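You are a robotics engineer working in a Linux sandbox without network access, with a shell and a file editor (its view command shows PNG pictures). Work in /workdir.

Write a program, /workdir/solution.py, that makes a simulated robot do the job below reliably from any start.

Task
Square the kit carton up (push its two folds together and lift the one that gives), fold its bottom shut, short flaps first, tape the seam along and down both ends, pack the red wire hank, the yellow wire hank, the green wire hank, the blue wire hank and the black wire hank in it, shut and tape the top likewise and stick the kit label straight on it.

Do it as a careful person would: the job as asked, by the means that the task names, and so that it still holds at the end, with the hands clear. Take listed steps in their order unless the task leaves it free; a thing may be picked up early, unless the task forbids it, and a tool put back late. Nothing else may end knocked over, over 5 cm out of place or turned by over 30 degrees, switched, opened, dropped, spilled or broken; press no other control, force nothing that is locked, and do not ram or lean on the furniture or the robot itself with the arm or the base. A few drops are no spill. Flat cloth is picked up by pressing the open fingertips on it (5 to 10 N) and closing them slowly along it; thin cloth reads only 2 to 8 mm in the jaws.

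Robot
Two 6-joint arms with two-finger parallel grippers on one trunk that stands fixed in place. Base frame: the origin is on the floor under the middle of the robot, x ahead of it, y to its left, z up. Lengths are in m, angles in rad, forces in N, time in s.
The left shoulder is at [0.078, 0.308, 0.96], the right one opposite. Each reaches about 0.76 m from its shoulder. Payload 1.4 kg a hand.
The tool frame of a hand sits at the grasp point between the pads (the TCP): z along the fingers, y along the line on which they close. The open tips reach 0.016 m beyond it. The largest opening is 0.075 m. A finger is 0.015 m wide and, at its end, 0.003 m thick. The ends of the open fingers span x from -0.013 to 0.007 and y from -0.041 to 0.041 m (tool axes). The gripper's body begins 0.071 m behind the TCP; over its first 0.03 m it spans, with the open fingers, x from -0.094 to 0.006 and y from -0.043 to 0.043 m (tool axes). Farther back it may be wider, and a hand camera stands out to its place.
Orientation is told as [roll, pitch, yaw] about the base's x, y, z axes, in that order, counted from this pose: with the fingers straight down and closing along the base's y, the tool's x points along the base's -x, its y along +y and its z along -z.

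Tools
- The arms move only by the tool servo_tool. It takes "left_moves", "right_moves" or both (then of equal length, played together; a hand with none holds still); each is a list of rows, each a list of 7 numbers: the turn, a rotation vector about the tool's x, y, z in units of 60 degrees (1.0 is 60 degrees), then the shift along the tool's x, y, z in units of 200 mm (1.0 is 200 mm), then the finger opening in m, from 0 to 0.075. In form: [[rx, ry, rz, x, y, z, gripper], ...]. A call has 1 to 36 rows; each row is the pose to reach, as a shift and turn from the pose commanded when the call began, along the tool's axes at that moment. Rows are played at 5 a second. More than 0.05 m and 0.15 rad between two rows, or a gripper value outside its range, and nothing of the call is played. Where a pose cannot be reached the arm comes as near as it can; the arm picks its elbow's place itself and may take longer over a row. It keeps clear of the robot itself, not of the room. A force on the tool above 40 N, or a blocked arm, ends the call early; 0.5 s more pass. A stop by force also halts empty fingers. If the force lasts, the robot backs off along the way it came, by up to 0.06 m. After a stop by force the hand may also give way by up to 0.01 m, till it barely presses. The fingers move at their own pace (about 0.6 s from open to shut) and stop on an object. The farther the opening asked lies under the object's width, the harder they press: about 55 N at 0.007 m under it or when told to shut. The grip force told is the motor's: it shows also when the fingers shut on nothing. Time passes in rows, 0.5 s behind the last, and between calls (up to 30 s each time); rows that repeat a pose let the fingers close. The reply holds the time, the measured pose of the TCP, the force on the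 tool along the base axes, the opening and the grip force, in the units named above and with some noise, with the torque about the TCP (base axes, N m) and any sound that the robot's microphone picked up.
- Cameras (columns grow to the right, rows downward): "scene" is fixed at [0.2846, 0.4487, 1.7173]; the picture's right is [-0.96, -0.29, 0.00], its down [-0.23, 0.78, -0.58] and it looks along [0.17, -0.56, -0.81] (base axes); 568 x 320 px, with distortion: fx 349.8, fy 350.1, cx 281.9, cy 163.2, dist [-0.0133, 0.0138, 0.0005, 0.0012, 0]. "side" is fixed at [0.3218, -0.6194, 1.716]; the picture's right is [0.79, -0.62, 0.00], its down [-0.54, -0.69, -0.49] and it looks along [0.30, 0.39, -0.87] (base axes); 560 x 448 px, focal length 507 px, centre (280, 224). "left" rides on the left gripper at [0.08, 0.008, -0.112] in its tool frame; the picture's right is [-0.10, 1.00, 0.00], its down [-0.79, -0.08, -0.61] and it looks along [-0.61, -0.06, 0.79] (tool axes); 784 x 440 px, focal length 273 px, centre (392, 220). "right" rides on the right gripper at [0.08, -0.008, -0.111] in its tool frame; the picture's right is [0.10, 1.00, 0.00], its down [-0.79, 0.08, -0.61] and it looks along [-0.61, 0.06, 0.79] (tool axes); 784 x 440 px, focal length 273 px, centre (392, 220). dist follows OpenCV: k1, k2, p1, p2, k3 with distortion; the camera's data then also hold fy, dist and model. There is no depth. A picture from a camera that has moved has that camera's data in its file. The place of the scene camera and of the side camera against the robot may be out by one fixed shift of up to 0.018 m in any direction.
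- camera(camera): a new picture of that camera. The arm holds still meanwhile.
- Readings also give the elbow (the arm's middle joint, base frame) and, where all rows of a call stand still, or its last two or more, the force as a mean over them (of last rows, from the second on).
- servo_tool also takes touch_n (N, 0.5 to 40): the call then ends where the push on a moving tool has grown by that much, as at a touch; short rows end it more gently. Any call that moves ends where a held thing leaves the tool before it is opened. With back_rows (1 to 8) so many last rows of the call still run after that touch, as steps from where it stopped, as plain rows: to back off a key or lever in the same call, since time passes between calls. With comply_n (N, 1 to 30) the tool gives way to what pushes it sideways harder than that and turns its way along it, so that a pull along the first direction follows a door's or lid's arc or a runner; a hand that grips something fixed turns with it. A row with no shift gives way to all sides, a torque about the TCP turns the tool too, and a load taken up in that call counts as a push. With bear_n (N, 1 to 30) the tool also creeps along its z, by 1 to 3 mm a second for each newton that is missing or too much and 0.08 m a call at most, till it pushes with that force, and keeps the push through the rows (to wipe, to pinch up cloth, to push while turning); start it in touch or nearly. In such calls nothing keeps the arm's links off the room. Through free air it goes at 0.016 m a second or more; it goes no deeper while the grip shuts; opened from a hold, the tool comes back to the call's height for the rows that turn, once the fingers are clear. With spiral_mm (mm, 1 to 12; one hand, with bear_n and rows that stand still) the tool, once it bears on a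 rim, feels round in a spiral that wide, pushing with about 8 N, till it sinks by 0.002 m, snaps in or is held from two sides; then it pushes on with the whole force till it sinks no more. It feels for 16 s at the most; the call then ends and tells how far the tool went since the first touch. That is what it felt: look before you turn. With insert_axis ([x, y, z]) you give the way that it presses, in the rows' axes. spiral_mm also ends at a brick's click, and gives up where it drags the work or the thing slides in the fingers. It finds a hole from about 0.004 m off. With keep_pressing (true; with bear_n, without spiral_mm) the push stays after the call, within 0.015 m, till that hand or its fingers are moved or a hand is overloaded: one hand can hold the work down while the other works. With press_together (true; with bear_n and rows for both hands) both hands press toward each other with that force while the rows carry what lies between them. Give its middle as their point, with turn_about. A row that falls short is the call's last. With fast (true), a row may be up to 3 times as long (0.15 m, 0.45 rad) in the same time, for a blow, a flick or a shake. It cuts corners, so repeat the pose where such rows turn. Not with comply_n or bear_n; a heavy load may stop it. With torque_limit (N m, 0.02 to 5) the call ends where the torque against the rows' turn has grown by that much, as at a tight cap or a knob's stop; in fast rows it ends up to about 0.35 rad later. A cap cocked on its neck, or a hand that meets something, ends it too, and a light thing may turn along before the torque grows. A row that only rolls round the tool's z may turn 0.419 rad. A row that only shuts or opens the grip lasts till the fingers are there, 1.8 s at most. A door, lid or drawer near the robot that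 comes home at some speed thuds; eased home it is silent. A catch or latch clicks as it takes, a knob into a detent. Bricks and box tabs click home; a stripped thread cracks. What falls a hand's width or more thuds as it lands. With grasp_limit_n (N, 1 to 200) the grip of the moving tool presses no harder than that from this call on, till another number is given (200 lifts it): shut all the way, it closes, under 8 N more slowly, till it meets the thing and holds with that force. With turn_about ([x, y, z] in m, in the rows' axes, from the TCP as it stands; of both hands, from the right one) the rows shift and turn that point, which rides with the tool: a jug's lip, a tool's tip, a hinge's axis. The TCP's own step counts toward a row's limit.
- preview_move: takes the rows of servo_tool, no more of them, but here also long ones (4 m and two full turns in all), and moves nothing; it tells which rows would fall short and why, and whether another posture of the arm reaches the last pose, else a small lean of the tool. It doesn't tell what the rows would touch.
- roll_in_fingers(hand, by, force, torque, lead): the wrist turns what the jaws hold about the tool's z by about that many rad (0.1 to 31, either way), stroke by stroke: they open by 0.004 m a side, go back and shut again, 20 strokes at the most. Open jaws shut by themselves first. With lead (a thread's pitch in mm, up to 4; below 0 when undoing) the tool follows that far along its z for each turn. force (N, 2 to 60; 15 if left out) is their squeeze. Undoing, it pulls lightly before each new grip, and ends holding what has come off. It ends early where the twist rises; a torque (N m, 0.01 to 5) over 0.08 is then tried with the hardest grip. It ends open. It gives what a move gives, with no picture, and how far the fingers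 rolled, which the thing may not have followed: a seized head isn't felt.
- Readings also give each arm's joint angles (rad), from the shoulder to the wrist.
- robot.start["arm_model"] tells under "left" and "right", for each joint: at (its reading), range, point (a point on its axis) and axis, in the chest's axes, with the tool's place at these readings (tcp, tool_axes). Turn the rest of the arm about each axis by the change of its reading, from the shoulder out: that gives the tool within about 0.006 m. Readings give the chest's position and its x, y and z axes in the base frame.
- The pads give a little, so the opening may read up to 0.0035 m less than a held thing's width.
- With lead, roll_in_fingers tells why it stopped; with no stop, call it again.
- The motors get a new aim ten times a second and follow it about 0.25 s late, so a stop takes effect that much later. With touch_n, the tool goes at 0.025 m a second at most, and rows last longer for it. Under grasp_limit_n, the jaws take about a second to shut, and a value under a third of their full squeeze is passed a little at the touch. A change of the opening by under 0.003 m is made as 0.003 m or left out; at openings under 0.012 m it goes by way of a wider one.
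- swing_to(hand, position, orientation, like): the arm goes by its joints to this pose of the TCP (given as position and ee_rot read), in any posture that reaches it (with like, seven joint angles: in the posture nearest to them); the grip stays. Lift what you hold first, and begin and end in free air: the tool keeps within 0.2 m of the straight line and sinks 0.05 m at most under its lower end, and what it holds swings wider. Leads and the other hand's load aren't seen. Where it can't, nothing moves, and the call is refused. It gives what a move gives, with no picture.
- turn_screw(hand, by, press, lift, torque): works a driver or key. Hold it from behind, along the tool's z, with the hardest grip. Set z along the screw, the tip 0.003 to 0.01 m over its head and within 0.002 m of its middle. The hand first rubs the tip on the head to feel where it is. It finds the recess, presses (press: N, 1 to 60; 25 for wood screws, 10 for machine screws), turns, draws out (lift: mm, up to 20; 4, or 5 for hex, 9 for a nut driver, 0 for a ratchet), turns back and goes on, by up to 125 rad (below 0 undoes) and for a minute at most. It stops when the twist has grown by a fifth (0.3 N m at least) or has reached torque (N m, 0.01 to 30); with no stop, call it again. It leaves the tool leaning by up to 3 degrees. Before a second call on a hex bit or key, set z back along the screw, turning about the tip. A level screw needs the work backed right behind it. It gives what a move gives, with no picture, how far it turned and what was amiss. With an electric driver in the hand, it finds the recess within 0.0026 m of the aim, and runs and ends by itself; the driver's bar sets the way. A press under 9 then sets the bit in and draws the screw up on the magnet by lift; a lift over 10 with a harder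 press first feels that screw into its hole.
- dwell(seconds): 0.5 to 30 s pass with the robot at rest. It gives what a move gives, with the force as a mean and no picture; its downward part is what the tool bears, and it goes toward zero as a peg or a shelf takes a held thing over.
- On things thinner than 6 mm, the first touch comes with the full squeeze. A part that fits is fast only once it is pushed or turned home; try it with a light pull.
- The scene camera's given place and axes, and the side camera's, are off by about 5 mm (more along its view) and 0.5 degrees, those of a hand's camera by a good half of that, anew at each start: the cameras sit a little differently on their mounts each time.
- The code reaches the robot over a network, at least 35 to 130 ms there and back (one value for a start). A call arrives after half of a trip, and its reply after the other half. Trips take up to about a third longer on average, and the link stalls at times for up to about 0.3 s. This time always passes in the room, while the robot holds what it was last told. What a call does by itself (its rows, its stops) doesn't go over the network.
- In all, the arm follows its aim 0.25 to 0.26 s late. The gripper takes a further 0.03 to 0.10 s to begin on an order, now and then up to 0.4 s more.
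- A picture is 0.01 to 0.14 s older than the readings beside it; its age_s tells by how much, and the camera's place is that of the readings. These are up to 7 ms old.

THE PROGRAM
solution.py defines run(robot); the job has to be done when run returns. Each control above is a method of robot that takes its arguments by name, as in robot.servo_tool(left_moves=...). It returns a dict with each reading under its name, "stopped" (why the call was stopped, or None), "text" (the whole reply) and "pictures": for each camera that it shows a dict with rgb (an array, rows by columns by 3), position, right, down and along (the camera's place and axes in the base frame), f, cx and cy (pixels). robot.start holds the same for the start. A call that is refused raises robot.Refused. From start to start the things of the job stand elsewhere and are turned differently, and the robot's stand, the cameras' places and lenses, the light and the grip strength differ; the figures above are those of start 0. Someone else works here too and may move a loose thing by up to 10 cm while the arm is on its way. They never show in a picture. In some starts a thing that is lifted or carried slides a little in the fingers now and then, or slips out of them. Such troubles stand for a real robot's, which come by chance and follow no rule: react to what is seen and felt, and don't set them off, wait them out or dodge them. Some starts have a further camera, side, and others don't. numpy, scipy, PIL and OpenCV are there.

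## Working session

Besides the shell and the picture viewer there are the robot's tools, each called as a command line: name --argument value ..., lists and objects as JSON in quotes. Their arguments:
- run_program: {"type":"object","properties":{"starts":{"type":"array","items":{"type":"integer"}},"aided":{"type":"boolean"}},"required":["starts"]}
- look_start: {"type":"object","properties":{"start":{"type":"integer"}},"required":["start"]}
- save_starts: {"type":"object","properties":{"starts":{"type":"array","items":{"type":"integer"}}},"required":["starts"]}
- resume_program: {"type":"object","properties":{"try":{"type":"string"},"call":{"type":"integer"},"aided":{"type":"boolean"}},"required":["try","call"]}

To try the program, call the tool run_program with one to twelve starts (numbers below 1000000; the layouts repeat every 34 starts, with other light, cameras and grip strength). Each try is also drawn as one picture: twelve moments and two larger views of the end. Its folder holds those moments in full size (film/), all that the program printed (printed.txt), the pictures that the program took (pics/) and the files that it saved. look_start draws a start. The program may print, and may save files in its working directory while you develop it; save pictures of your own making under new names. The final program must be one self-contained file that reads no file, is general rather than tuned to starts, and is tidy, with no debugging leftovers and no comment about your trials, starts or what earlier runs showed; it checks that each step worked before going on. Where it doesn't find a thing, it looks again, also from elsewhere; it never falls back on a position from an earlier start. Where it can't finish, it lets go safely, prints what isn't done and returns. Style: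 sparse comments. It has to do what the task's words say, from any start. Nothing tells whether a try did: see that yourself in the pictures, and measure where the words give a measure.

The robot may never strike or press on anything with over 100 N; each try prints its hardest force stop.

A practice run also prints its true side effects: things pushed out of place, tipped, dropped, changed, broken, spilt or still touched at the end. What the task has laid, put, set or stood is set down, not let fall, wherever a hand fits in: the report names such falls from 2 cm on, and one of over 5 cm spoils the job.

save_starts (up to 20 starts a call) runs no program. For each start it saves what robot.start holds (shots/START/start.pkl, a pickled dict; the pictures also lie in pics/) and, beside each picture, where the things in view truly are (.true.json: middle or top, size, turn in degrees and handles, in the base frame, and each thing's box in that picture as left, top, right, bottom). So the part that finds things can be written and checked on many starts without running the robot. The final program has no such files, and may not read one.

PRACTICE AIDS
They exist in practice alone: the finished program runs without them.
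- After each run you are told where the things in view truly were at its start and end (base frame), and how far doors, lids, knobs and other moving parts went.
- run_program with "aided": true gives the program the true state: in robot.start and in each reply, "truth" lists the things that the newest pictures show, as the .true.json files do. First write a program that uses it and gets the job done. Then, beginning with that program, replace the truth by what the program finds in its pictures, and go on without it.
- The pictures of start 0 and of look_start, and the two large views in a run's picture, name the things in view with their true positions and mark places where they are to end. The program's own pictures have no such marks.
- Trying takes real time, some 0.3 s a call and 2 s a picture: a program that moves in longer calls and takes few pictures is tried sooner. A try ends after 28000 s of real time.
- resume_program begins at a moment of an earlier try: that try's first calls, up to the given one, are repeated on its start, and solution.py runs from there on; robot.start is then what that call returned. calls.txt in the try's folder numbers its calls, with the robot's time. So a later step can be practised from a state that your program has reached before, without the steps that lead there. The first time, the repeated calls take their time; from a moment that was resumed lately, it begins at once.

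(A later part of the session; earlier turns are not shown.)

```bash
cd /workdir && sed -n 1,450p src/job.py
```

```text
from itertools import product
from see import *

TIP = vec(-0.003, 0, 0.016)
SAFE = 0.96
ROLLER, GRIP = vec(0.105, -0.062, 0.028), vec(-0.095, -0.026, 0.026)
SLOTS = (-0.027, 0.038, 0.035), (-0.027, -0.038, 0.035), (0.03, 0.038, 0.035), (0.03, -0.038, 0.035), (0, 0.02, 0.052)
GUN_HAND = tool_axes(leaning(X, 40), y=Y)
SURVEY = {'left': [(-0.5, 0.5, 1.1, 1.3, 0.1, -0.7), (0, 0.4, 1.6, 1.3, 0.7, 0.3), (-0.8, -0.2, 2.1, 0.5, -0.3, 0.8),
                   (-0.3, 0.6, 1.2, 1.2, 0.4, 1.5), (-0.8, 0.1, 1.8, 1.2, -0.4, 1.7)],
          'right': [(0.3, 0.6, 1.2, 1.3, -0.1, 0.2), (0.4, 0.1, 1.9, 1.1, 0.2, 1), (-0.4, -0.1, 2, 1.4, -0.8, 1.9),
                    (0.2, 0.5, 1.6, 1.2, -0.9, -0.1), (0.5, 0, 1.9, 0.4, 0.4, -1.1)]}


def tip(p, R, g=None, push=None, finger=0):
    """Waypoint with the fingertips' middle at p, or the tip of the finger on that side of the tool's y."""
    return p - R @ (TIP + finger * (g or 0) / 2 * Y), R, g, push


def tip_of(hand, finger=0):
    return hand.pos + hand.rot @ (TIP + finger * hand.opening / 2 * Y)


def hand_points(g):
    """Points on the fingers, the gripper's body and the camera, in tool axes."""
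    fingers = [(x, side * (g / 2 + 0.003 + 0.028 * k), 0.016 - 0.08 * k) for k in np.linspace(0, 1, 7) for side in (-1, 1)
               for x in np.linspace(0.006, -0.012 - 0.07 * k, 3)]
    body = [(x, y, z) for x in (-0.094, -0.044, 0.006) for y in (-0.043, 0, 0.043) for z in (-0.071, -0.1, -0.19)]
    camera = [(x, y, z) for x, z in ((0.035, -0.115), (0.065, -0.113), (0.097, -0.099), (0.112, -0.118)) for y in (-0.025, 0.025)]
    return np.array(fingers + body + camera)


def room(p, R, g, blocks):
    """How far the hand keeps from these blocks."""
    return clearance(p + hand_points(g) @ R.T, blocks).min()


def facing(toward, lean):
    """The hand leaning that way, its fingers closing across it."""
    return tool_axes(leaning(toward, lean), x=-toward)


def flat_at(middle, angle):
    return Carton('lying', middle, angle, walls=2, give=(0.5, 0.1, 0.1))


def at_folds(flat, g):
    """The left fingertips behind the low fold and the right ones, open by g, behind the raised one."""
    c, u, v = flat.origin, *flat.axes.T[:2]
    stop = tool_axes(leaning(u, 23) + 0.2 * v, y=-u) @ turn(Z, -0.1)
    ram = tool_axes(leaning(-u, 25) + 0.2 * v, y=-u) @ turn(Z, 0.1)
    return (c - 0.186 * u, stop, 0), (c + (0.186 + g / 2) * u + 0.003 * Z, ram, g)


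def sheet(half, angle=0.0):
    """Points all over a level rectangle."""
    steps = np.linspace(-1, 1, 11)
    return np.array([(a * half[0], b * half[1], 0) for a in steps for b in steps]) @ turn(Z, -angle)


def short_of(value, wanted):
    return np.maximum(wanted - value, 0)


def range_from(hand, p):
    return np.linalg.norm((p - hand.arm.base)[..., :2], axis=-1)


def seam_at(hand, p, upright):
    """The seam's direction along which that hand can work the gun at p."""
    return turn(Z, -rad(15 if upright else 24)) @ hand.arm.outward(p)


class Job:
    def __init__(self, rig):
        self.rig, self.eyes = rig, Eyes(rig)
        self.left, self.right = self.hands = rig.hands
        self.gun_rest, self.gun_fell = None, False

    def home(self, hand):
        return vec(0.3, 0.3 * hand.sign, 1.0), DOWN, None

    def gaze(self, hand, p, distance=0.27):
        """Waypoint from which the hand's camera has p in plain view."""
        for lean in (35, 25, 15, 5, -5, -15):
            R = facing(hand.arm.outward(p), lean)
            if room(p - distance * R[:, 2], R, 0, TRUNK) > 0.025:
                break
        return p - distance * R[:, 2], R, 0

    def fly(self, goals, height=SAFE):
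        """Rise to that height, then go to the goals."""
        self.rig.travel({h: [(at_height(h.p, max(h.p[2], height)), None, None), goal] for h, goal in goals.items()})

    def over(self, hand, p, R, g, height):
        self.fly({hand: (at_height(p, height), R, g)}, height)

    def overlook(self, p, distance):
        self.fly({h: self.gaze(h, at_height(p, TABLE + 0.08) + 0.07 * h.sign * Y, distance) for h in self.hands})

    def locate(self, *shapes, turns=(0,)):
        """Fit the carton in the first of these shapes. If that fails, seek it from farther off and return False."""
        shapes = shapes or [self.eyes.carton]
        if self.eyes.see_carton(shapes[0], turns):
            return True
        for p, distance in ((shapes[0].origin, 0.3), (self.bench, 0.34)):
            self.overlook(p, distance)
            if self.eyes.find_carton(shapes):
                return False
        raise Failed('the carton is not to be seen as it should be')

    def confirm(self, goals, height=SAFE, tol=0.02):
        """Go to the goals and look: True if the carton is where it was thought to be."""
        before = self.eyes.carton
        self.fly(goals, height)
        at_once = self.locate()
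        if before.gap(self.eyes.carton) > tol:
            return False
        if not at_once:
            self.fly(goals, height)
        return True

    def survey(self):
        rig, eyes = self.rig, self.eyes
        shots = [(name, picture, 0) for name, picture in rig.robot.start['pictures'].items()]
        for k in range(5):
            rig.travel({h: [(*h.arm.tcp(vec(*SURVEY[h.side][k])), 0)] for h in self.hands}, hold=2)
            shots += [eyes.shoot(side) for side in SIDES]
        rig.travel({h: [self.home(h)] for h in self.hands})
        shots += [eyes.shoot(name) for name in eyes.fixed]
        print('survey', eyes.survey(shots))

    def best_place(self, wish, outline, limits=lambda p: 0):
        """The place p near wish where outline(p) keeps clear of gun, feeder and leaflet, and the limits are least passed."""
        places = GRID[::2, ::2][near(wish, 0.18)[::2, ::2]] + TABLE * Z
        free = clearance(np.array([outline(p) for p in places]), self.eyes.fixtures()).min(1)
        lacks = short_of(free, 0.015) + limits(places)
        return places[np.argmin(np.linalg.norm((places - wish)[:, :2], axis=1) + 8 * lacks)]

    def plan(self):
        """Choose where to open the carton, to stand it up (bench), to fill it (berth) and to tape it (spot)."""
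        front, L, R = max(self.eyes.front, 0.23), self.left, self.right
        hands = np.vstack([p + (hand_points(g) - TIP) @ rot.T for p, rot, g in at_folds(flat_at(0 * X, -np.pi / 2), 0.011)]) - TABLE * Z
        flat = np.vstack([sheet((0.115, 0.17)), hands[hands[:, 2] < 0.1], sheet((0.115, 0.03)) + 0.22 * Y + 0.06 * Z])
        self.opening_place = self.best_place(vec(0.45, -0.23, 0), lambda p: p + flat,
                                             lambda p: short_of(p[:, 0], front + 0.09) + short_of(p[:, 1], -0.28))
        box = np.array([r * az(a * np.pi / 16) for a in range(32) for r in (0.05, 0.125)])
        self.bench = self.best_place(vec(0.4, -0.13, 0), lambda p: p + box, lambda p: short_of(p[:, 0], front + 0.1))
        self.berth = self.best_place(vec(0.41, -0.1, 0), lambda p: p + box,
                                     lambda p: short_of(p[:, 0], front + 0.1) + short_of(0.55, range_from(L, p)) / 4)
        taped = np.vstack([sheet((0.11, 0.08)), sheet((0.04, 0.03)) + 0.135 * X])
        self.spot = self.best_place(vec(0.46, -0.14, 0), lambda p: p + taped @ turn(Z, -heading(seam_at(R, p, True))), lambda p: (
            short_of(p[:, 0], front + 0.1) + short_of(-0.07, p[:, 1]) + 0.8 * np.abs(range_from(R, p) - 0.442)))
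        print('plan', self.opening_place, self.bench, self.berth, self.spot)

    def work_area(self):
        flat = self.eyes.carton
        turning = wrap(-np.pi / 2 - flat.state[2])
        swept = [block(flat.origin + k * (self.opening_place - flat.origin), SAFE, az(flat.state[2] + k * turning), (0.175, 0.12))
                 for k in np.linspace(0, 1, 6)]
        return swept + [block(self.opening_place + 0.02 * Y, SAFE, X, (0.125, 0.19))] + [
            block(p, SAFE, radius=0.125) for p in (self.bench, self.berth, self.spot)]

    def hank_grip(self, hand, p, blocks):
        """The hand's pose across a hank at p that keeps clearest of the blocks; None if out of reach."""
        options = []
        for lean, angle in product((-24, -12, 0, 12, 24, 36, 44), rad(np.arange(-105, 106, 15))):
            toward = turn(Z, angle) @ hand.arm.outward(p)
            at, R = tip(at_height(p, TABLE + 0.005 + 0.00013 * abs(lean)) + 0.0001 * lean * toward, facing(toward, lean))[:2]
            if min(hand.arm.ik(at + up * Z, R)[1] for up in (0, 0.08)) > 0.04:
                free = min(room(at, R, OPEN, blocks), 2 * room(at, R, OPEN, TRUNK) - 0.02, 0.025)
                options.append((free - 0.003 * abs(angle) - 0.0002 * abs(lean) - 0.003 * (lean < 0), at, R))
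        return max(options, key=lambda o: o[0])[1:] if options else None

    def find_hank(self, colour, hand):
        """Look for it from where the hand is; then from elsewhere, which gives False."""
        eyes = self.eyes
        if eyes.see_hank(colour, [hand.side]):
            return True
        for left, right in (((0.45, 0.25), (0.5, -0.1)), ((0.6, 0.1), (0.6, -0.25)), ((0.35, 0.05), (0.4, -0.35))):
            if eyes.see_hank(colour, eyes.fix):
                return False
            self.fly({h: self.gaze(h, at_height(p, TABLE), 0.32) for h, p in zip(self.hands, (left, right))})
        if eyes.see_hank(colour, eyes.fix):
            return False
        raise Failed(f'the {colour} hank is not to be seen')

    def draw_in(self, hand, colour, height):
        """Drag a hank that lies too far off for a grip nearer under a fingertip."""
        p, out = at_height(self.eyes.hanks[colour], TABLE + 0.024), hand.arm.outward(self.eyes.hanks[colour])
        R = facing(out, 52)
        self.over(hand, *tip(p - 0.06 * out, R, 0)[:3], height)
        self.land({hand: (p - 0.008 * out, R, 0)})
        self.rig.move({hand: [tip(p - back * out, R, 0, -5 * Z) for back in (0.012, 0.1)]}, step=0.01)
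        self.rig.go(hand, hand.p + 0.06 * Z)
        self.find_hank(colour, hand)

    def take_hank(self, colour, height):
        """Grip it, with the left hand if that reaches it; gives the hand."""
        rig, eyes, (L, R) = self.rig, self.eyes, self.hands
        for _ in range(8):
            seen = eyes.hanks[colour]
            hand, other = (L, R) if range_from(L, seen) < max(0.62, range_from(R, seen)) else (R, L)
            if other.p[2] < height or norm((other.p - seen) * LEVEL) < 0.3 and other.p[1] * other.sign < 0.17:
                self.fly({other: self.home(other)}, height)
            grip = self.hank_grip(hand, seen, eyes.blocks(colour))
            if not grip:
                self.draw_in(hand, colour, height)
                continue
            p, rot = grip
            self.over(hand, p, rot, OPEN, height)
            rig.go(hand, p + 0.07 * Z)
            rig.settle(hand)
            if not self.find_hank(colour, hand) or norm(eyes.hanks[colour] - seen) > 0.02:
                continue
            print('hank moved', eyes.hanks[colour] - seen)
            p = p + (eyes.hanks[colour] - seen) * LEVEL
            rig.go(hand, p + 0.03 * Z, step=0.02)
            rig.settle(hand)
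            rig.go(hand, p, step=0.012)
            rig.go(hand, g=0, hold=3)
            if 0.03 < hand.opening < 0.066:
                rig.go(hand, p + 0.04 * Z)
                if hand.opening > 0.03:
                    return hand
                rig.go(hand, g=OPEN)
            else:
                rig.go(hand, g=OPEN, hold=2)
            rig.go(hand, p + 0.07 * Z)
            self.find_hank(colour, hand)
        raise Failed(f'the {colour} hank cannot be gripped')

    def parking_place(self, hand, colour, area):
        eyes, L = self.eyes, self.left
        places = GRID[::2, ::2].reshape(-1, 3) + HANK_Z * Z
        x, y = places.T[:2]
        lacks = (short_of(clearance(places, area), 0.04) + short_of(x, max(eyes.front + 0.04, 0.29)) + short_of(eyes.side - 0.04, y)
                 + short_of(0.6, range_from(hand, places)) + short_of(0.6, range_from(L, places)) + short_of(range_from(L, places), 0.25))
        crowding = short_of(clearance(places, eyes.blocks(colour)), 0.065)
        return places[np.argmin(30 * lacks + 10 * crowding + np.linalg.norm(places - eyes.hanks[colour], axis=1) + 2 * short_of(0.45, range_from(L, places)))]

    def park(self, hand, colour, area, height):
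        """Set the held hank down outside the area, near the left hand. True if it lies there."""
        rig, eyes = self.rig, self.eyes
        place = self.parking_place(hand, colour, area)
        p, R = self.hank_grip(hand, place, eyes.blocks(colour))
        if hand is self.right:
            self.fly({self.left: self.home(self.left)}, height)
        self.over(hand, p, R, None, height)
        rig.go(hand, p + 0.03 * Z)
        rig.settle(hand)
        rig.go(hand, p + 0.002 * Z, step=0.012)
        rig.go(hand, g=OPEN, hold=2)
        rig.go(hand, p + 0.07 * Z)
        eyes.hanks[colour] = place
        self.find_hank(colour, hand)
        print('parked', colour, place, eyes.hanks[colour])
        return norm(eyes.hanks[colour] - place) < 0.03

    def clear_hanks(self):
        """Lay the hanks that are in the carton's way, or far off, where the left hand has them near."""
        hanks, area = self.eyes.hanks, self.work_area()
        for colour in set(COLOURS) - set(hanks):
            self.find_hank(colour, self.left)
        for colour in sorted(COLOURS, key=lambda c: -hanks[c][1]):
            for _ in range(4):
                if clearance(hanks[colour], area) > 0.03 and range_from(self.left, hanks[colour]) < 0.62:
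                    break
                if self.park(self.take_hank(colour, 0.87), colour, area, 0.87):
                    break

    def flat_in_place(self):
        flat = self.eyes.carton
        return abs(wrap(flat.state[2] + np.pi / 2)) < rad(8) and norm(self.opening_place - flat.origin) < 0.02

    def slide_flat(self):
        """Slide the flat carton, under one or two fingertips, toward where both hands can squeeze it."""
        rig, eyes, L, R = self.rig, self.eyes, self.left, self.right
        start, angle = eyes.carton.origin, eyes.carton.state[2]
        turning = wrap(-np.pi / 2 - angle)
        hands = self.hands if range_from(L, start + 0.085 * Y) < 0.65 else [R]
        share = rad(50) / max(abs(turning), rad(50)) if len(hands) > 1 else 0
        turning *= share
        swept = {k: sheet((0.17, 0.115), angle + k * turning) for k in (0.4, 0.7, 1)}
        end = self.opening_place if share == 1 else self.best_place(
            self.opening_place, lambda p: np.vstack([start + k * (p - start) + points for k, points in swept.items()]))

        def touch(hand, k, up=0.0):
            p = start + k * (end - start) + (0.008 + up) * Z + 0.09 * (len(hands) - 1) * hand.sign * az(np.pi / 2 + (k - 0.5) * turning)
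            return p, facing(turn(Z, -hand.sign * skew[hand]) @ hand.arm.outward(p), 40), 0
        skew = {h: 0 for h in hands}
        for h in hands:
            while skew[h] < 1.2 and min(room(*tip(*touch(h, k))[:3], TRUNK) for k in (0, 0.6, 1.2)) < 0.025:
                skew[h] += 0.2
        if not self.confirm({h: tip(*touch(h, 0, 0.1)) for h in hands}, 0.9):
            return
        self.land({h: touch(h, 0) for h in hands})
        beyond = {h: 0.1 + 0.011 / max(norm(touch(h, 1)[0] - touch(h, 0)[0]), 0.01) for h in hands}
        rig.move({h: [tip(*touch(h, k), -8 * Z) for k in np.linspace(0, 1 + beyond[h], 7)] for h in hands}, step=0.012, hold=2)
        rig.move({h: [(h.p + 0.03 * Z, None, None)] for h in hands}, step=0.015)
        rig.travel({h: [self.gaze(h, end + 0.06 * h.sign * Y)] for h in hands})
        self.locate(flat_at(end, angle + turning), turns=rad([0, -25, 25]))

    def land(self, goals):
        """Lower the fingertips till they bear on what lies at about these points."""
        self.rig.move({h: [tip(p + 0.02 * Z, R, g)] for h, (p, R, g) in goals.items()})
        depth = {h: 0.002 for h in goals}
        while depth:
            self.rig.move({h: [tip(goals[h][0] - d * Z, *goals[h][1:])] for h, d in depth.items()}, step=0.004)
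            depth = {h: d + 0.005 for h, d in depth.items() if h.pos[2] - h.p[2] < 0.006 and d < 0.014}

    def square_up(self):
        gaps = [0.011, 0.008, 0.014, 0.011, 0.005, 0.016]
        for _ in range(25):
            if not self.flat_in_place():
                self.slide_flat()
            elif self.confirm(dict(zip(self.hands, [tip(p + 0.1 * Z, R, g) for p, R, g in at_folds(self.eyes.carton, gaps[0])])), 0.85, 0.007):
                if self.squeeze_open(gaps.pop(0)):
                    return
                self.locate()
                if not gaps:
                    break
        raise Failed('the carton does not open')

    def squeeze_open(self, g):
        """Push the folds together and lift the raised one. The rear finger on the table sets the height of the other."""
        rig, L, R, u = self.rig, self.left, self.right, self.eyes.carton.axes[:, 0]
        (a, stop, _), (b, ram, _) = at_folds(self.eyes.carton, g)
        self.land({L: (a, stop, 0), R: (b, ram, g)})
        low, l0, r0 = L.pos[2], L.pos, R.pos

        def span():
            return (tip_of(R, 1) - tip_of(L)) @ u
        for _ in range(8):
            before = span()
            l0 = l0 + u * ((L.pos - l0) @ u + np.clip(before - 0.335, 0.006, 0.02))
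            rig.move({L: [(l0, stop, 0, 4 * u - 3 * Z)], R: [(r0, ram, g, -4 * Z)]}, step=0.008)
            if before - span() < 0.003 and span() < 0.348:
                break
        l0, r0, corner = at_height(L.pos, low), at_height(R.pos, r0[2]), tip_of(R, 1)

        def anchor(force):
            return l0, stop, 0, force * u - 6 * Z

        def lift(angle, force):
            return r0 + WIDE * (np.cos(rad(angle)) * u + np.sin(rad(angle)) * Z - u), ram, g, -force * u
        rig.move({L: [anchor(8)], R: [(r0, ram, g, -8 * u - 4 * Z)]})
        flat = span()
        for force, angle in ((15, 0), (20, 2), (21, 6), (20, 10), (14, 18), (8, 27)):
            rig.move({L: [anchor(force)], R: [lift(angle, force)]})
            print('span', flat, span())
            if span() < flat - 0.016 and angle < 3:
                break
        if angle > 20 and span() < flat - 0.011:
            rig.move({L: [anchor(2)] * 7, R: [lift(40, 4)] + [lift(a, 1) for a in (55, 70, 85, 70, 55, 42)]})
            self.break_creases(u, corner - WIDE * u, l0 + stop @ TIP, stop)
            return True
        rig.move({L: [anchor(5), anchor(0)], R: [lift(min(angle, 5), 5), lift(0, 0)]}, step=0.015)
        rig.move({L: [(l0 - 0.008 * u + 0.01 * Z, stop, 0), (l0 - 0.015 * u + 0.1 * Z, stop, 0)],
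                  R: [(r0 + 0.012 * u + 0.004 * Z, ram, g), (r0 + 0.025 * u + 0.1 * Z, ram, g)]}, step=0.015)
        return False

    def break_creases(self, u, hinge, fold, stop):
        """Lay the tube over the other way, so that it springs back to square."""
        rig, L, R = self.rig, self.left, self.right
        v = cross(Z, u)

        def cap(angle, back=0.044, up=0.0, lean=30, push=None):
            corner = at_height(hinge, TABLE + 2 * BOARD) + WIDE * (np.cos(rad(angle)) * u + np.sin(rad(angle)) * Z)
            return tip(corner - back * u + up * Z, tool_axes(leaning(-u, lean) + 0.2 * v, y=-u), 0.05, push, 1)
        stop = turn(v, -rad(14)) @ stop
        rig.move({L: [tip(fold, stop, 0, -5 * Z)], R: [(R.p + 0.03 * u, None, None), cap(40, -0.01, 0.04), cap(40, 0.006, 0.035)]})
        rig.settle(R)
        rig.move({R: [cap(28, 0.02)]}, step=0.02)
        rig.move({R: [cap(32, 0.055), cap(42, 0.058), cap(55, 0.056), cap(70, 0.052), cap(85, 0.046, push=-2 * u),
                      cap(97, push=-2 * u - 5 * Z), cap(99, push=-13 * Z)]}, step=0.02)
        rig.move({L: [tip(fold - back * u + up * Z, stop) for back, up in ((0.02, 0.015), (0.1, 0.16), (0.2, 0.2))]})
        rig.move({R: [cap(a, lean=lean, push=-f * Z) for a, lean, f in ((110, 25, 9), (120, 15, 6), (130, 3, 3), (138, 3, 3))]}, step=0.02)
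        rig.call('dwell', seconds=8)
        rig.move({R: [cap(a, lean=3, push=-3 * Z) for a in (130, 115, 100, 93)] + [cap(90, up=0.05, lean=3)]}, step=0.02)
        self.eyes.carton = Carton('lying', hinge - LONG / 2 * u, heading(u), give=(15, 3, 3))

    def stand_up(self):
        """Take the lying tube by its upper near flap and set it down on its other end."""
        rig, R = self.rig, self.right
        rig.move({R: [(R.p + 0.05 * Z, None, None)]})
        self.locate()
        for _ in range(5):
            tube = self.eyes.carton
            if tube.rest == 'inverted':
                return
            u = tube.along(-Y)
            v = cross(Z, u)

            def pitch(angle):
                return turn(u, -rad(angle)) @ tool_axes(v, x=u)
            back = -0.05 * pitch(30)[:, 2]
            for aside in (0.02, 0, -0.02, -0.04, -0.06):
                grip = tube.origin + aside * u + WIDE / 2 * np.cos(tube.state[3]) * tube.axes[:, 0] - 0.1 * v + 0.158 * Z
                if min(room(grip + back + up * Z, pitch(angle), 0.05, TRUNK) for up, angle in ((0, 30), (0.08, 60))) > 0.012:
                    break
            if not self.confirm({R: (grip + back + 0.08 * Z, pitch(60), 0.05)}):
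                continue
            rig.go(R, grip + back, pitch(30))
            rig.settle(R)
            rig.go(R, grip)
            rig.go(R, g=0, hold=4)
            top = self.bench + vec(0.07, -aside, 0.22)
            hang = turn(Z, -heading(v)) @ pitch(90)
            rig.move({R: [(grip + 0.06 * Z, pitch(45), 0), (top + vec(-0.09, 0, 0.06), hang, 0)]}, hold=2)
            rig.move({R: [(top + vec(-0.035, 0, 0.025), hang, 0), (top, hang, 0)]}, step=0.01)
            rig.go(R, g=0.04, hold=3)
            rig.go(R, top + 0.08 * Z)
            self.locate(Carton('inverted', self.bench, -np.pi / 2), tube)
        raise Failed('the carton cannot be stood up')

    def hinge_height(self):
        return TABLE + HIGH + (FLAP - 0.003 if self.eyes.carton.rest == 'inverted' else 0)

    def finger_on_flap(self, hand, c, across, half, angle, force=0.0, out=0.0, up=0.0):
        inward = -hand.sign * across
        along = Z * np.cos(rad(angle)) + inward * np.sin(rad(angle))
        normal = inward * np.cos(rad(angle)) - Z * np.sin(rad(angle))
        ahead = cross(across, Z)
        R = tool_axes(leaning(inward, np.interp(angle, (93, 120, 153), (32, 18, 6))) + 0.28 * ahead, x=-ahead)
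        return tip(c - (half + out) * inward + 0.052 * along - 0.005 * normal + up * Z, R, 0, force * normal)

    def carry_box(self, place, seam, tol):
        """Carry the open box by a long flap till it stands at that place, its seam that way."""
        rig, eyes, L, R = self.rig, self.eyes, self.left, self.right

        def on_flap(middle, along, up=0.0, g=None):
            bent = turn(along, -eyes.carton.right_flap(seam + az(rad(70))))
            return at_height(middle, self.hinge_height() + up) + (WIDE / 2 + 0.002) * cross(along, Z) + 0.056 * bent @ Z, bent @ facing(along, 20), g

        def as_found(*args):
            return on_flap(eyes.carton.origin, eyes.carton.along(seam + az(rad(70))), *args)
        for _ in range(7):
            way = place - eyes.carton.origin
            if norm(way) < tol and abs(wrap(eyes.carton.state[2] - heading(seam), np.pi)) < 200 * tol ** 2 + 0.04:
                return
            if not self.confirm({L: (vec(0.36, 0.15, 1.02), None, None), R: as_found(0.06, 0.05)}, self.hinge_height() + 0.11):
                continue
            rig.move({R: [as_found(0.04), as_found()]})
            rig.go(R, g=0, hold=4)
            rig.move({R: [as_found(0.008), on_flap(place + 0.005 * unit(way), seam, 0.008)]})
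            rig.settle(R)
            rig.go(R, R.p - 0.008 * Z)
            rig.go(R, g=0.04, hold=3)
            rig.go(R, R.p + 0.06 * Z)
```

```bash
cd /workdir && sed -n 451,900p src/job.py
```

```text
            eyes.carton.state[:3] = *place[:2], heading(seam)
            self.locate()
        raise Failed('the box cannot be set in its place')

    def fold_pair(self, long, most, place, seam):
        """Fold two opposite flaps in, one with each hand."""
        rig = self.rig

        def on(hand, *args, **more):
            box = self.eyes.carton
            c = at_height(box.origin, self.hinge_height() + BOARD * long)
            return self.finger_on_flap(hand, c, cross(Z, box.along()) if long else box.along(Y), (WIDE if long else LONG) / 2, *args, **more)
        for _ in range(4):
            self.carry_box(place, seam, 0.014 if long else 0.035)
            if self.confirm({h: on(h, 0, out=0.04, up=0.08) for h in self.hands}, self.hinge_height() + 0.12):
                break
        rig.move({h: [on(h, 0, out=0.03, up=0.07)] for h in self.hands})
        left_to_do = self.hands
        for _ in range(3):
            rig.move({h: [on(h, 0, out=0.02)] for h in left_to_do})
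            rig.settle(*left_to_do)
            going = left_to_do
            for sweep in np.linspace(most / 16, most, 16).reshape(4, 4):
                if going:
                    rig.move({h: [on(h, a, min(a / 3, 6.5 if long else 5)) for a in sweep] for h in going}, step=0.012)
                    going = [h for h in going if norm(h.pos - h.p) < 0.026]
            left_to_do = [h for h in left_to_do if h not in going]
            if not left_to_do:
                return on
        rig.move({h: [on(h, 0, out=0.02, up=0.02), on(h, 0, out=0.04, up=0.08)] for h in self.hands}, step=0.015)

    def fold_short(self):
        """Fold the short flaps so far in that they spring back to level."""
        rig, eyes = self.rig, self.eyes
        place, seam = (self.berth, -self.left.arm.outward(self.berth)) if eyes.carton.sealed else (self.bench, Y)
        for _ in range(3):
            on = self.fold_pair(False, 157, place, seam)
            if on:
                rig.call('dwell', seconds=5)
                rig.move({h: [on(h, 125), on(h, 100), on(h, 70, up=0.04)] for h in self.hands}, step=0.012)
            folded = copy(eyes.carton)
            folded.state[[4, 6]] = rad(87)
            self.overlook(folded.origin, 0.27)
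            self.locate(folded, eyes.carton)
            if eyes.carton.state[[4, 6]].min() > rad(76):
                return
        raise Failed('the short flaps do not stay folded')

    def lid(self):
        """Middle of the shut flaps' top, the seam's direction and the one to its left."""
        box = self.eyes.carton
        return at_height(box.origin, self.hinge_height() + 0.005), box.along(), cross(Z, box.along())

    def bar(self, along, across, up=0.0, force=0.0, lean=55):
        """The shut left fingers, laid from the left onto the top of the box."""
        c, s, w = self.lid()
        return tip(c + along * s + across * w + (up + 0.003) * Z, tool_axes(leaning(-w, lean) + 0.3 * s, x=-s), 0, -force * Z)

    def fold_long(self):
        """Shut the long flaps and leave the left fingers lying across both."""
        rig, eyes, L, R = self.rig, self.eyes, self.left, self.right
        for _ in range(3):
            if self.fold_pair(True, 92, self.spot, seam_at(R, self.spot, eyes.carton.sealed)):
                w, shut = self.lid()[2], copy(eyes.carton)
                rig.move({L: [self.bar(-0.005, 0.025, 0.008, 2, 40), self.bar(-0.05, 0.02, 0.008, 2), self.bar(-0.055, -0.015, 0.007, 2),
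                              self.bar(-0.055, -0.015, 0, 11.5)]}, step=0.015)
                rig.move({R: [(R.p + 0.04 * Z - 0.03 * w, None, None), (R.p + 0.1 * Z - 0.12 * w, None, OPEN)]})
                shut.state[4:] = np.pi / 2
                if eyes.see_carton(shut) and eyes.carton.state[4:].min() > rad(78):
                    return
                self.let_go_of_lid()
            self.sprung_open()
            if eyes.carton.state[[4, 6]].min() < rad(84) and eyes.carton.state[[5, 7]].max() < rad(25):
                self.fold_short()
        raise Failed('the long flaps cannot be shut')

    def let_go_of_lid(self):
        L = self.left
        self.rig.move({L: [(L.p + 0.025 * Z, None, None), self.bar(-0.06, 0.18, 0.12, lean=35)]})

    def sprung_open(self):
        """Find the box again after its long flaps were let go."""
        shapes = [copy(self.eyes.carton) for _ in range(4)]
        for shape, angles in zip(shapes, product((45, 10), (45, 10))):
            shape.state[[5, 7]] = rad(angles)
        self.overlook(shapes[0].origin, 0.27)
        if not self.eyes.find_carton(shapes):
            self.locate(*shapes)

    def gun_pose(self, gun, up=0.0):
        return gun.origin + gun.axes @ GRIP + up * Z, gun.axes @ GUN_HAND

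    def has_gun(self):
        return 0.016 < self.right.opening < 0.028

    def take_gun(self):
        """Grip it by its handle and bring it over the box; lay it back and grip anew if it slides in the fingers."""
        rig, eyes, R = self.rig, self.eyes, self.right
        for attempt in range(8):
            gun = eyes.gun
            rig.travel({R: [(*self.gun_pose(gun, 0.13), OPEN)]})
            rig.settle(R)
            if not eyes.see_fixture('gun', eyes.find_gun):
                rig.travel({R: [self.gaze(R, gun.origin + 0.05 * (attempt % 3 - 1) * Y, 0.33)]})
                eyes.see_fixture('gun', eyes.find_gun)
                continue
            print('gun moved', eyes.gun.state - gun.state)
            if gun.gap(eyes.gun) > 0.02:
                continue
            self.gun_rest = self.gun_rest if self.gun_fell else eyes.gun
            rig.go(R, *self.gun_pose(eyes.gun, 0.06))
            rig.settle(R)
            rig.go(R, *self.gun_pose(eyes.gun), step=0.015)
            rig.go(R, g=0, hold=3)
            if self.has_gun():
                butt, self.gun_fell = eyes.butt(), False
                R.weight = 4.5, GUN_HAND.T @ (vec(-0.005, -0.01, 0.026) - GRIP)
                rig.go(R, R.p + 0.2 * Z)
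                rig.travel({R: [self.roller_pose(0.13, 0.02, 28)]})
                slid = norm(eyes.butt() - butt)
                print('slid', slid)
                if self.has_gun() and slid < 25:
                    return
                self.put_gun_back()
            else:
                rig.go(R, g=OPEN, hold=3)
                rig.go(R, R.p + 0.1 * Z)
        raise Failed('the tape gun cannot be gripped')

    def put_gun_back(self):
        rig, R = self.rig, self.right
        p, rot = self.gun_pose(self.gun_rest)
        rig.travel({R: [(p + 0.24 * Z, rot, None), (p + 0.12 * Z, rot, None)]})
        if self.has_gun():
            rig.go(R, p + 0.02 * Z)
            rig.settle(R)
            rig.go(R, p - 0.002 * Z, step=0.005)
        R.weight, self.gun_fell = None, not self.has_gun()
        if not self.gun_fell:
            rig.go(R, p, hold=2)
            rig.go(R, g=0.06, hold=3)
        rig.go(R, p + 0.12 * Z, g=0.06)

    def roller_pose(self, along, up, tilt, down=0, ahead=0, aside=0.0):
        """Waypoint with the gun's roller on the seam, pressing down and ahead with these forces."""
        c, s, w = self.lid()
        e1, e2 = leaning(s, tilt), leaning(s, tilt + 90)
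        G, force = np.column_stack([e1, e2, cross(e1, e2)]), ahead * s - down * Z
        lever = G @ (ROLLER - GRIP)
        return c + along * s + aside * w + (0.012 + up) * Z - lever, G @ GUN_HAND, None, np.r_[force, cross(lever, force)]

    def roller(self):
        """Where the roller is, in the terms of roller_pose: along, aside and up."""
        c, s, w = self.lid()
        return np.array([s, w, Z]) @ (self.right.pos + self.right.rot @ GUN_HAND.T @ (ROLLER - GRIP) - c) - 0.012 * Z

    def tape(self):
        """Stick the end on the far wall, roll up it, along the seam and down the near wall, and tip the blade in."""
        rig, L, R = self.rig, self.left, self.right
        s, trim = self.lid()[1], 0

        def roll(*poses, **options):
            nonlocal trim
            rig.heard = ''
            rig.move({R: [self.roller_pose(*pose, aside=trim) for pose in poses]}, **{'step': 0.008, **options})
            print('roller', self.roller())
            trim = np.clip(trim - 0.5 * self.roller()[1], -0.012, 0.012)
            return rig.heard

        def brace(force):
            rig.go(L, push=force * s - 11 * Z)
        rig.move({R: [self.roller_pose(0.13, -0.066, 17)]}, step=0.02)
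        rig.settle(R)
        brace(4)
        held = L.pos
        roll((0.112, -0.066, 17), (0.112, -0.066, 17, 0, -5), step=0.006, hold=3)
        stuck = 'rip' in roll((0.112, -0.025, 20, -2, -5), (0.112, -0.018, 21, -2), (0.115, 0.012, 25), (0.09, 0.012, 25))
        roll((0.085, 0, 25, 7, -1), (0.06, 0, 27, 7, -2))
        roll((0.03, 0, 30, 7, -2))
        self.eyes.carton.state[:2] += ((L.pos - held) @ s * s)[:2]
        rig.move({L: [self.bar(-0.055, -0.015, 0.022), self.bar(-0.06, 0.05, 0.022), self.bar(-0.06, 0.05, 0.004), self.bar(-0.06, 0.05, 0, 12)]}, step=0.015)
        roll((-0.025, 0, 38, 7, -2))
        roll((-0.075, 0, 46, 7, -2))
        roll((-0.095, 0, 49, 4, -2), (-0.127, 0.002, 50, 0, -2))
        edge = -0.127
        while self.roller()[0] > -0.121 and edge > -0.15:
            edge -= 0.007
            roll((edge, 0.002, 50, 0, -2))
        brace(-3)
        roll((edge + 0.003, -0.03, 50, 2, -1), (-0.112, -0.036, 50, 2, 1), (-0.112, -0.04, 50, 1, 5))
        roll((-0.112, -0.078, 50, 2, 5))
        cut = roll((-0.112, -0.078, 38, 0, 4), swing=0.04, hold=2).count('snap')
        rig.move({R: [self.roller_pose(-0.135, -0.072, 38), self.roller_pose(-0.135, 0.03, 30)]}, step=0.02)
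        self.let_go_of_lid()
        print('heard', stuck, cut)
        return stuck and cut

    def tape_shows(self):
        """True if the lid is shut and tape shows all along the seam and down the near wall."""
        eyes, L, R = self.eyes, self.left, self.right
        c, s, w = self.lid()
        self.fly({R: (c - 0.17 * s - 0.04 * w + 0.1 * Z, facing(s, 10), OPEN), L: self.gaze(L, c + 0.06 * w)}, c[2] + 0.08)
        if not eyes.see_carton(eyes.carton):
            return False
        c, s, w = self.lid()
        seam = np.array([c + a * s + b * w for a in np.linspace(-0.09, 0.09, 19) for b in (-0.008, 0.008)])
        covered = np.any([view.shows('tape', seam) for view in eyes.views.values()], 0).mean()
        view = eyes.views['right']
        wall = np.array([[c - 0.1 * s + b * w - d * Z for d in np.linspace(0.014, 0.034, 12)] for b in np.linspace(-0.055, 0.055, 45)])
        redness = view.sample(view.redness, view.project(wall)).mean(1)
        tail = redness[18:27].mean() - np.r_[redness[:5], redness[-5:]].mean()
        print('cover', covered, tail)
        return covered > 0.9 and tail > 0.07

    def seal(self):
        rig, eyes, L = self.rig, self.eyes, self.left
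        for _ in range(3):
            self.take_gun()
            sounded_right = self.tape()
            self.put_gun_back()
            if self.tape_shows() and sounded_right:
                return
            self.fly({self.right: self.home(self.right)})
            if eyes.see_carton(eyes.carton) and eyes.carton.state[4:].min() > rad(78):
                self.fly({L: self.bar(-0.055, -0.015, 0.06)}, self.hinge_height() + 0.08)
                rig.move({L: [self.bar(-0.055, -0.015, 0.005), self.bar(-0.055, -0.015, 0, 11.5)]}, step=0.015)
            else:
                self.sprung_open()
                self.fold_long()
        raise Failed('the tape does not lie as it should')

    def tip_over(self):
        """Hang the box between two fingertips, so that it swings onto its far end wall, and set it down."""
        rig, eyes = self.rig, self.eyes

        def pose(h, middle, gap=0.0, squeeze=0.0):
            inward = -h.sign * across
            R = tool_axes(leaning(inward, 44) + 0.35 * ahead, x=-ahead)
            return tip(middle - (WIDE / 2 + 0.004 + gap) * inward, R, 0, squeeze * inward)

        def through(*steps, **options):
            rig.move({h: [pose(h, *step) for step in steps] for h in self.hands}, **options)
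        for _ in range(5):
            if eyes.carton.rest == 'on end':
                return
            c, ahead, across = self.lid()
            if not self.confirm({h: pose(h, c - 0.06 * ahead + 0.05 * Z, 0.06) for h in self.hands}):
                continue
            c, ahead, across = self.lid()
            start = at_height(c, TABLE + 0.102) - 0.06 * ahead
            end = at_height(c, TABLE + 0.158) + max(-0.025, eyes.front + 0.1 - c[0]) * ahead
            through((start, 0.02))
            rig.settle(*self.hands)
            through((start,), (start, 0, 8), step=0.006, hold=2)
            through((start + 0.05 * Z + 0.015 * ahead, 0, 8), (start + 0.09 * Z + 0.025 * ahead, 0, 8),
                    (start + 0.122 * Z + 0.025 * ahead, 0, 8), (end + 0.06 * Z + 0.015 * ahead, 0, 8), step=0.012, hold=3)
            through((end + 0.02 * Z + 0.015 * ahead, 0, 8), (end, 0, 8), step=0.008)
            through((end, 0, 1), (end, 0.025), (end + 0.09 * Z, 0.06), step=0.015)
            self.locate(Carton('on end', end, heading(across), sealed=True, give=(2, 4, 4)), eyes.carton)
        raise Failed('the box cannot be turned over')

    def set_upright(self):
        """Take the box that lies on its end wall by the upper flap and stand it on its bottom."""
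        rig, L, R = self.rig, self.left, self.right
        for _ in range(5):
            box = self.eyes.carton
            if box.rest == 'upright':
                return
            u, v = -box.axes.T[:2]

            def pitch(angle):
                return turn(u, -rad(angle)) @ tool_axes(v * np.cos(rad(10)) - u * np.sin(rad(10)), x=u)
            grip = at_height(box.origin, TABLE + 0.205) + 0.01 * u - 0.097 * v
            back = -0.05 * pitch(25)[:, 2]
            if not self.confirm({L: (vec(0.36, 0.15, 1.02), DOWN, None), R: (grip + back + 0.06 * u + 0.04 * Z, pitch(40), 0.05)}):
                continue
            rig.go(R, grip + back, pitch(25))
            rig.settle(R)
            rig.go(R, grip)
            rig.go(R, g=0, hold=4)
            out = L.arm.outward(self.berth)
            top = at_height(self.berth, TABLE + 0.147) + 0.102 * out
            hang = turn(Z, heading(out) - heading(v)) @ pitch(90)
            rig.move({R: [(grip + 0.05 * Z + 0.03 * v, pitch(45), 0), (grip + 0.04 * Z + 0.08 * v, pitch(80), 0), (top + 0.08 * Z, hang, 0)]})
            rig.go(R, top, step=0.01)
            rig.go(R, g=0.04, hold=3)
            rig.go(R, top + 0.08 * Z)
            self.locate(Carton('upright', self.berth, heading(out), sealed=True, give=(2, 6, 6)), box)
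        raise Failed('the box cannot be stood on its bottom')

    def put_in(self, along, across, height):
        """Lower the held hank into the box, the hand's camera astride a long flap."""
        rig, L, box = self.rig, self.left, self.eyes.carton
        side = np.sign(across) * cross(Z, box.along(box.origin - L.arm.base))
        self.over(L, box.origin, tool_axes(leaning(box.along(box.origin - L.arm.base), 20), x=side), None, 1.0)
        self.eyes.see_carton(box)
        box = self.eyes.carton
        if L.opening < 0.03:
            L.was_holding = False
            return
        L.was_holding = True
        out = box.along(box.origin - L.arm.base)
        side = np.sign(across) * cross(Z, out)
        slot = at_height(box.origin, TABLE + height) + along * out + abs(across) * side
        for lean in range(12 * (along > 0), 36, 2):
            R = tool_axes(leaning(out, lean) + (0.03 if abs(across) > 0.03 else -0.18) * side, x=side)
            if L.arm.ik(*tip(slot, R)[:2])[1] > 0.05:
                break
        entry = np.clip(0.09 * np.tan(rad(lean)) - along, -0.01, 0.025) * out
        way = [tip(at_height(slot, TABLE + z) + k * entry - back * side, R)
               for z, k, back in ((0.19, 1, 0.025), (0.14, 1, 0.022), (0.095, 1, 0.003), (0.06, 1, 0), (height, 0, 0))]
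        rig.move({L: way[:1]}, step=0.015)
        rig.move({L: way[1:]}, step=0.012)
        rig.go(L, g=min(L.opening + 0.012, OPEN), hold=2)
        rig.move({L: way[3::-1]}, step=0.02)

    def shows_in_box(self, colour):
        L, box = self.left, self.eyes.carton
        self.rig.go(L, at_height(L.p, max(L.p[2], SAFE)), g=OPEN)
        floor = box.origin + sheet((0.08, 0.052), box.state[2]) + 0.03 * Z
        view = self.eyes.look('left')[0]
        print('in box', colour, [int(view.shows(c, floor).sum()) for c in COLOURS])
        return L.was_holding

    def pack(self):
        eyes, L, R = self.eyes, self.left, self.right
        for colour, slot in zip(COLOURS, SLOTS):
            for _ in range(5):
                self.carry_box(self.berth, -L.arm.outward(self.berth), 0.035)
                watch = self.gaze(R, eyes.carton.origin - 0.08 * Y + 0.08 * Z, 0.3)
                if norm(R.p - watch[0]) > 0.03:
                    self.fly({R: watch})
                if self.take_hank(colour, SAFE) is R:
                    self.park(R, colour, [block(p, SAFE, radius=0.125) for p in (eyes.carton.origin, self.spot)], SAFE)
                    continue
                self.put_in(*slot)
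                if self.shows_in_box(colour):
                    break
                self.find_hank(colour, L)
            else:
                raise Failed(f'the {colour} hank cannot be put in')
            del eyes.hanks[colour]

    def label_pose(self, hold, up, slope, g=0.0):
        """Waypoint of the hand that lays the label on the flap at its side, the label's far end first."""
        hand, roll, skew = hold
        c, s, w = self.lid()
        toward, hanging = turn(Z, rad(skew)) @ s, 0.08 * turn(w, rad(slope + 2)) @ s
        ahead = min(-up / hanging[2], 1) ** 2 * (0.08 * s - hanging * LEVEL) - 0.035 * s
        return tip(c + 0.032 * hand.sign * w + ahead + up * Z, turn(w, rad(slope)) @ tool_axes(toward, x=roll * cross(Z, toward)), g, None, -roll)

    def label_grip(self):
        """The hand, with its roll and skew against the label, that best pinches the label's end and lays it; and its pose."""
        label, lid = self.eyes.label, self.lid()[0][2]
        end = at_height(label.origin, LABEL_Z) - 0.034 * label.axes[:, 0]
        blocks, points, options = self.eyes.carton.blocks() + label.blocks()[:1], hand_points(0.026), []
        points = points[(points[:, 2] < -0.02) & (points[:, 2] > -0.15)]
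        for hand, roll, pitch, skew in product(self.hands, (1, -1), (15, 25, 35, 45, 55), (-45, -30, -15, 0, 15, 30)):
            toward = turn(Z, rad(skew)) @ label.axes[:, 0]
            p, R = tip(end, tool_axes(leaning(toward, 90 - pitch), x=roll * cross(Z, toward)))[:2]
            laying = [self.label_pose((hand, roll, skew), *how)[:2] for how in ((0.017, 44), (0.1, 40), (0.012, 80))]
            margin = min(hand.arm.ik(*pose)[1] for pose in [(p, R), (p - 0.03 * R[:, 2], R), (p + 0.06 * Z, R), *laying])
            room = min(clearance(p + points @ R.T, blocks).min(), (laying[0][0] + points @ laying[0][1].T)[:, 2].min() - lid + 0.01)
            options.append((pitch + 0.8 * abs(skew) + 300 * short_of(margin, 0.15) + 3000 * short_of(room, 0.016), (hand, roll, skew), end, R))
        print('grip', min(options, key=lambda o: o[0])[0])
        return min(options, key=lambda o: o[0])[1:]

    def see_label(self):
        """Look at the feeder and the box: True if the label is on the feeder."""
        eyes, L, R = self.eyes, self.left, self.right
        self.fly({L: self.gaze(L, at_height(eyes.label.origin, LABEL_Z) + 0.05 * Y), R: self.gaze(R, self.lid()[0] - 0.05 * Y)})
        return eyes.see_fixture('label', eyes.find_label)

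    def take_label(self):
        rig, eyes = self.rig, self.eyes
        for _ in range(5):
            label, (hold, end, R) = eyes.label, self.label_grip()
            hand, other = hold[0], self.hands[hold[0] is self.left]
            print(hand.side, hold[1:], np.degrees(np.arcsin(-R[2, 2])))
            self.fly({other: self.gaze(other, vec(0.45, 0.15 * other.sign, 0.84))})
            self.fly({hand: tip(end - 0.03 * R[:, 2] + 0.12 * Z, R, 0.026)})
            rig.move({hand: [tip(end - 0.03 * R[:, 2] + 0.05 * Z, R)]}, step=0.02)
            rig.settle(hand)
            if not eyes.see_fixture('label', eyes.find_label):
                self.see_label()
            elif label.gap(eyes.label) < 0.015:
                break
        else:
            raise Failed('the label is not to be seen on the feeder')
        print('label moved', eyes.label.state - label.state)
        end, R = end + eyes.label.origin - label.origin, turn(Z, eyes.label.state[2] - label.state[2]) @ R
        rig.move({hand: [tip(end - 0.03 * R[:, 2], R)]}, step=0.015)
        rig.settle(hand)
        rig.move({hand: [tip(end, R)]}, step=0.008)
        rig.go(hand, g=0, hold=3)
        rig.move({hand: [tip(end + up * Z + ahead * R[:, 2] * LEVEL, R) for up, ahead in ((0.02, 0.003), (0.05, 0.01), (0.11, 0))]}, step=0.008)
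        self.hold = hold

    def lay_label(self):
        """Lay it down; the open fingers, tipped steeply, peel off its glue."""
        rig, hold = self.rig, self.hold
        hand = hold[0]
        rig.travel({hand: [self.label_pose(hold, 0.11, 40)]})
        self.eyes.see_carton(self.eyes.carton)
        rig.move({hand: [self.label_pose(hold, up, 40) for up in (0.11, 0.07)]}, step=0.015)
        rig.settle(hand)
        rig.move({hand: [self.label_pose(hold, up, slope) for up, slope in ((0.05, 40), (0.04, 40), (0.028, 42), (0.016, 44))]}, step=0.006)
        rig.move({hand: [self.label_pose(hold, up, slope, 0.016) for up, slope in ((0.016, 44), (0.014, 60), (0.009, 80))]}, step=0.003)
        back = -0.02 * self.lid()[1]
        rig.move({hand: [(hand.p + 0.02 * Z + back / 2, None, None), (hand.p + 0.08 * Z + back, None, None)]}, step=0.008)

    def label_on_lid(self):
        self.overlook(self.eyes.carton.origin, 0.25)
        self.locate()
        c, s, w = self.lid()
        views, label = self.eyes.look(), Label(*(c + 0.032 * self.hold[0].sign * w)[:2], heading(s))
        label.height = c[2]
        return label if self.eyes.borne_out(label.search(views, step=0.012).refine(views), views) else None

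    def rub_label(self, label):
        rig, R, (s, w) = self.rig, self.right, label.axes.T[:2]

        def on(along, across, up=0.0, force=0.0):
            return tip(at_height(label.origin, label.height + 0.002 + up) + along * s + across * w, facing(s, 12), 0, -force * Z)
        self.fly({self.left: self.home(self.left), R: on(0, 0, 0.05)})
        strokes = (0, 0), (0.04, 0), (0.04, 0.018), (-0.04, 0.018), (-0.04, -0.018), (0.04, -0.018), (0.03, 0), (-0.04, 0)
        rig.move({R: [on(0, 0, 0.01), on(0, 0)] + [on(*p, 0, 6) for p in strokes] + [on(-0.04, 0, 0.01), on(-0.04, 0, 0.06)]}, step=0.008)

    def stick_label(self):
        if not self.see_label():
            raise Failed('the label is not to be seen on the feeder')
        self.locate()
        for _ in range(3):
            self.take_label()
            self.lay_label()
            label = self.label_on_lid()
            if label:
                self.rub_label(label)
                print('skew', np.degrees(wrap(self.label_on_lid().state[2] - self.eyes.carton.state[2], np.pi)))
                return
            if not self.see_label():
                break
        raise Failed('the label did not stick')

    def finish(self):
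        self.fly({h: self.home(h) for h in self.hands})
```

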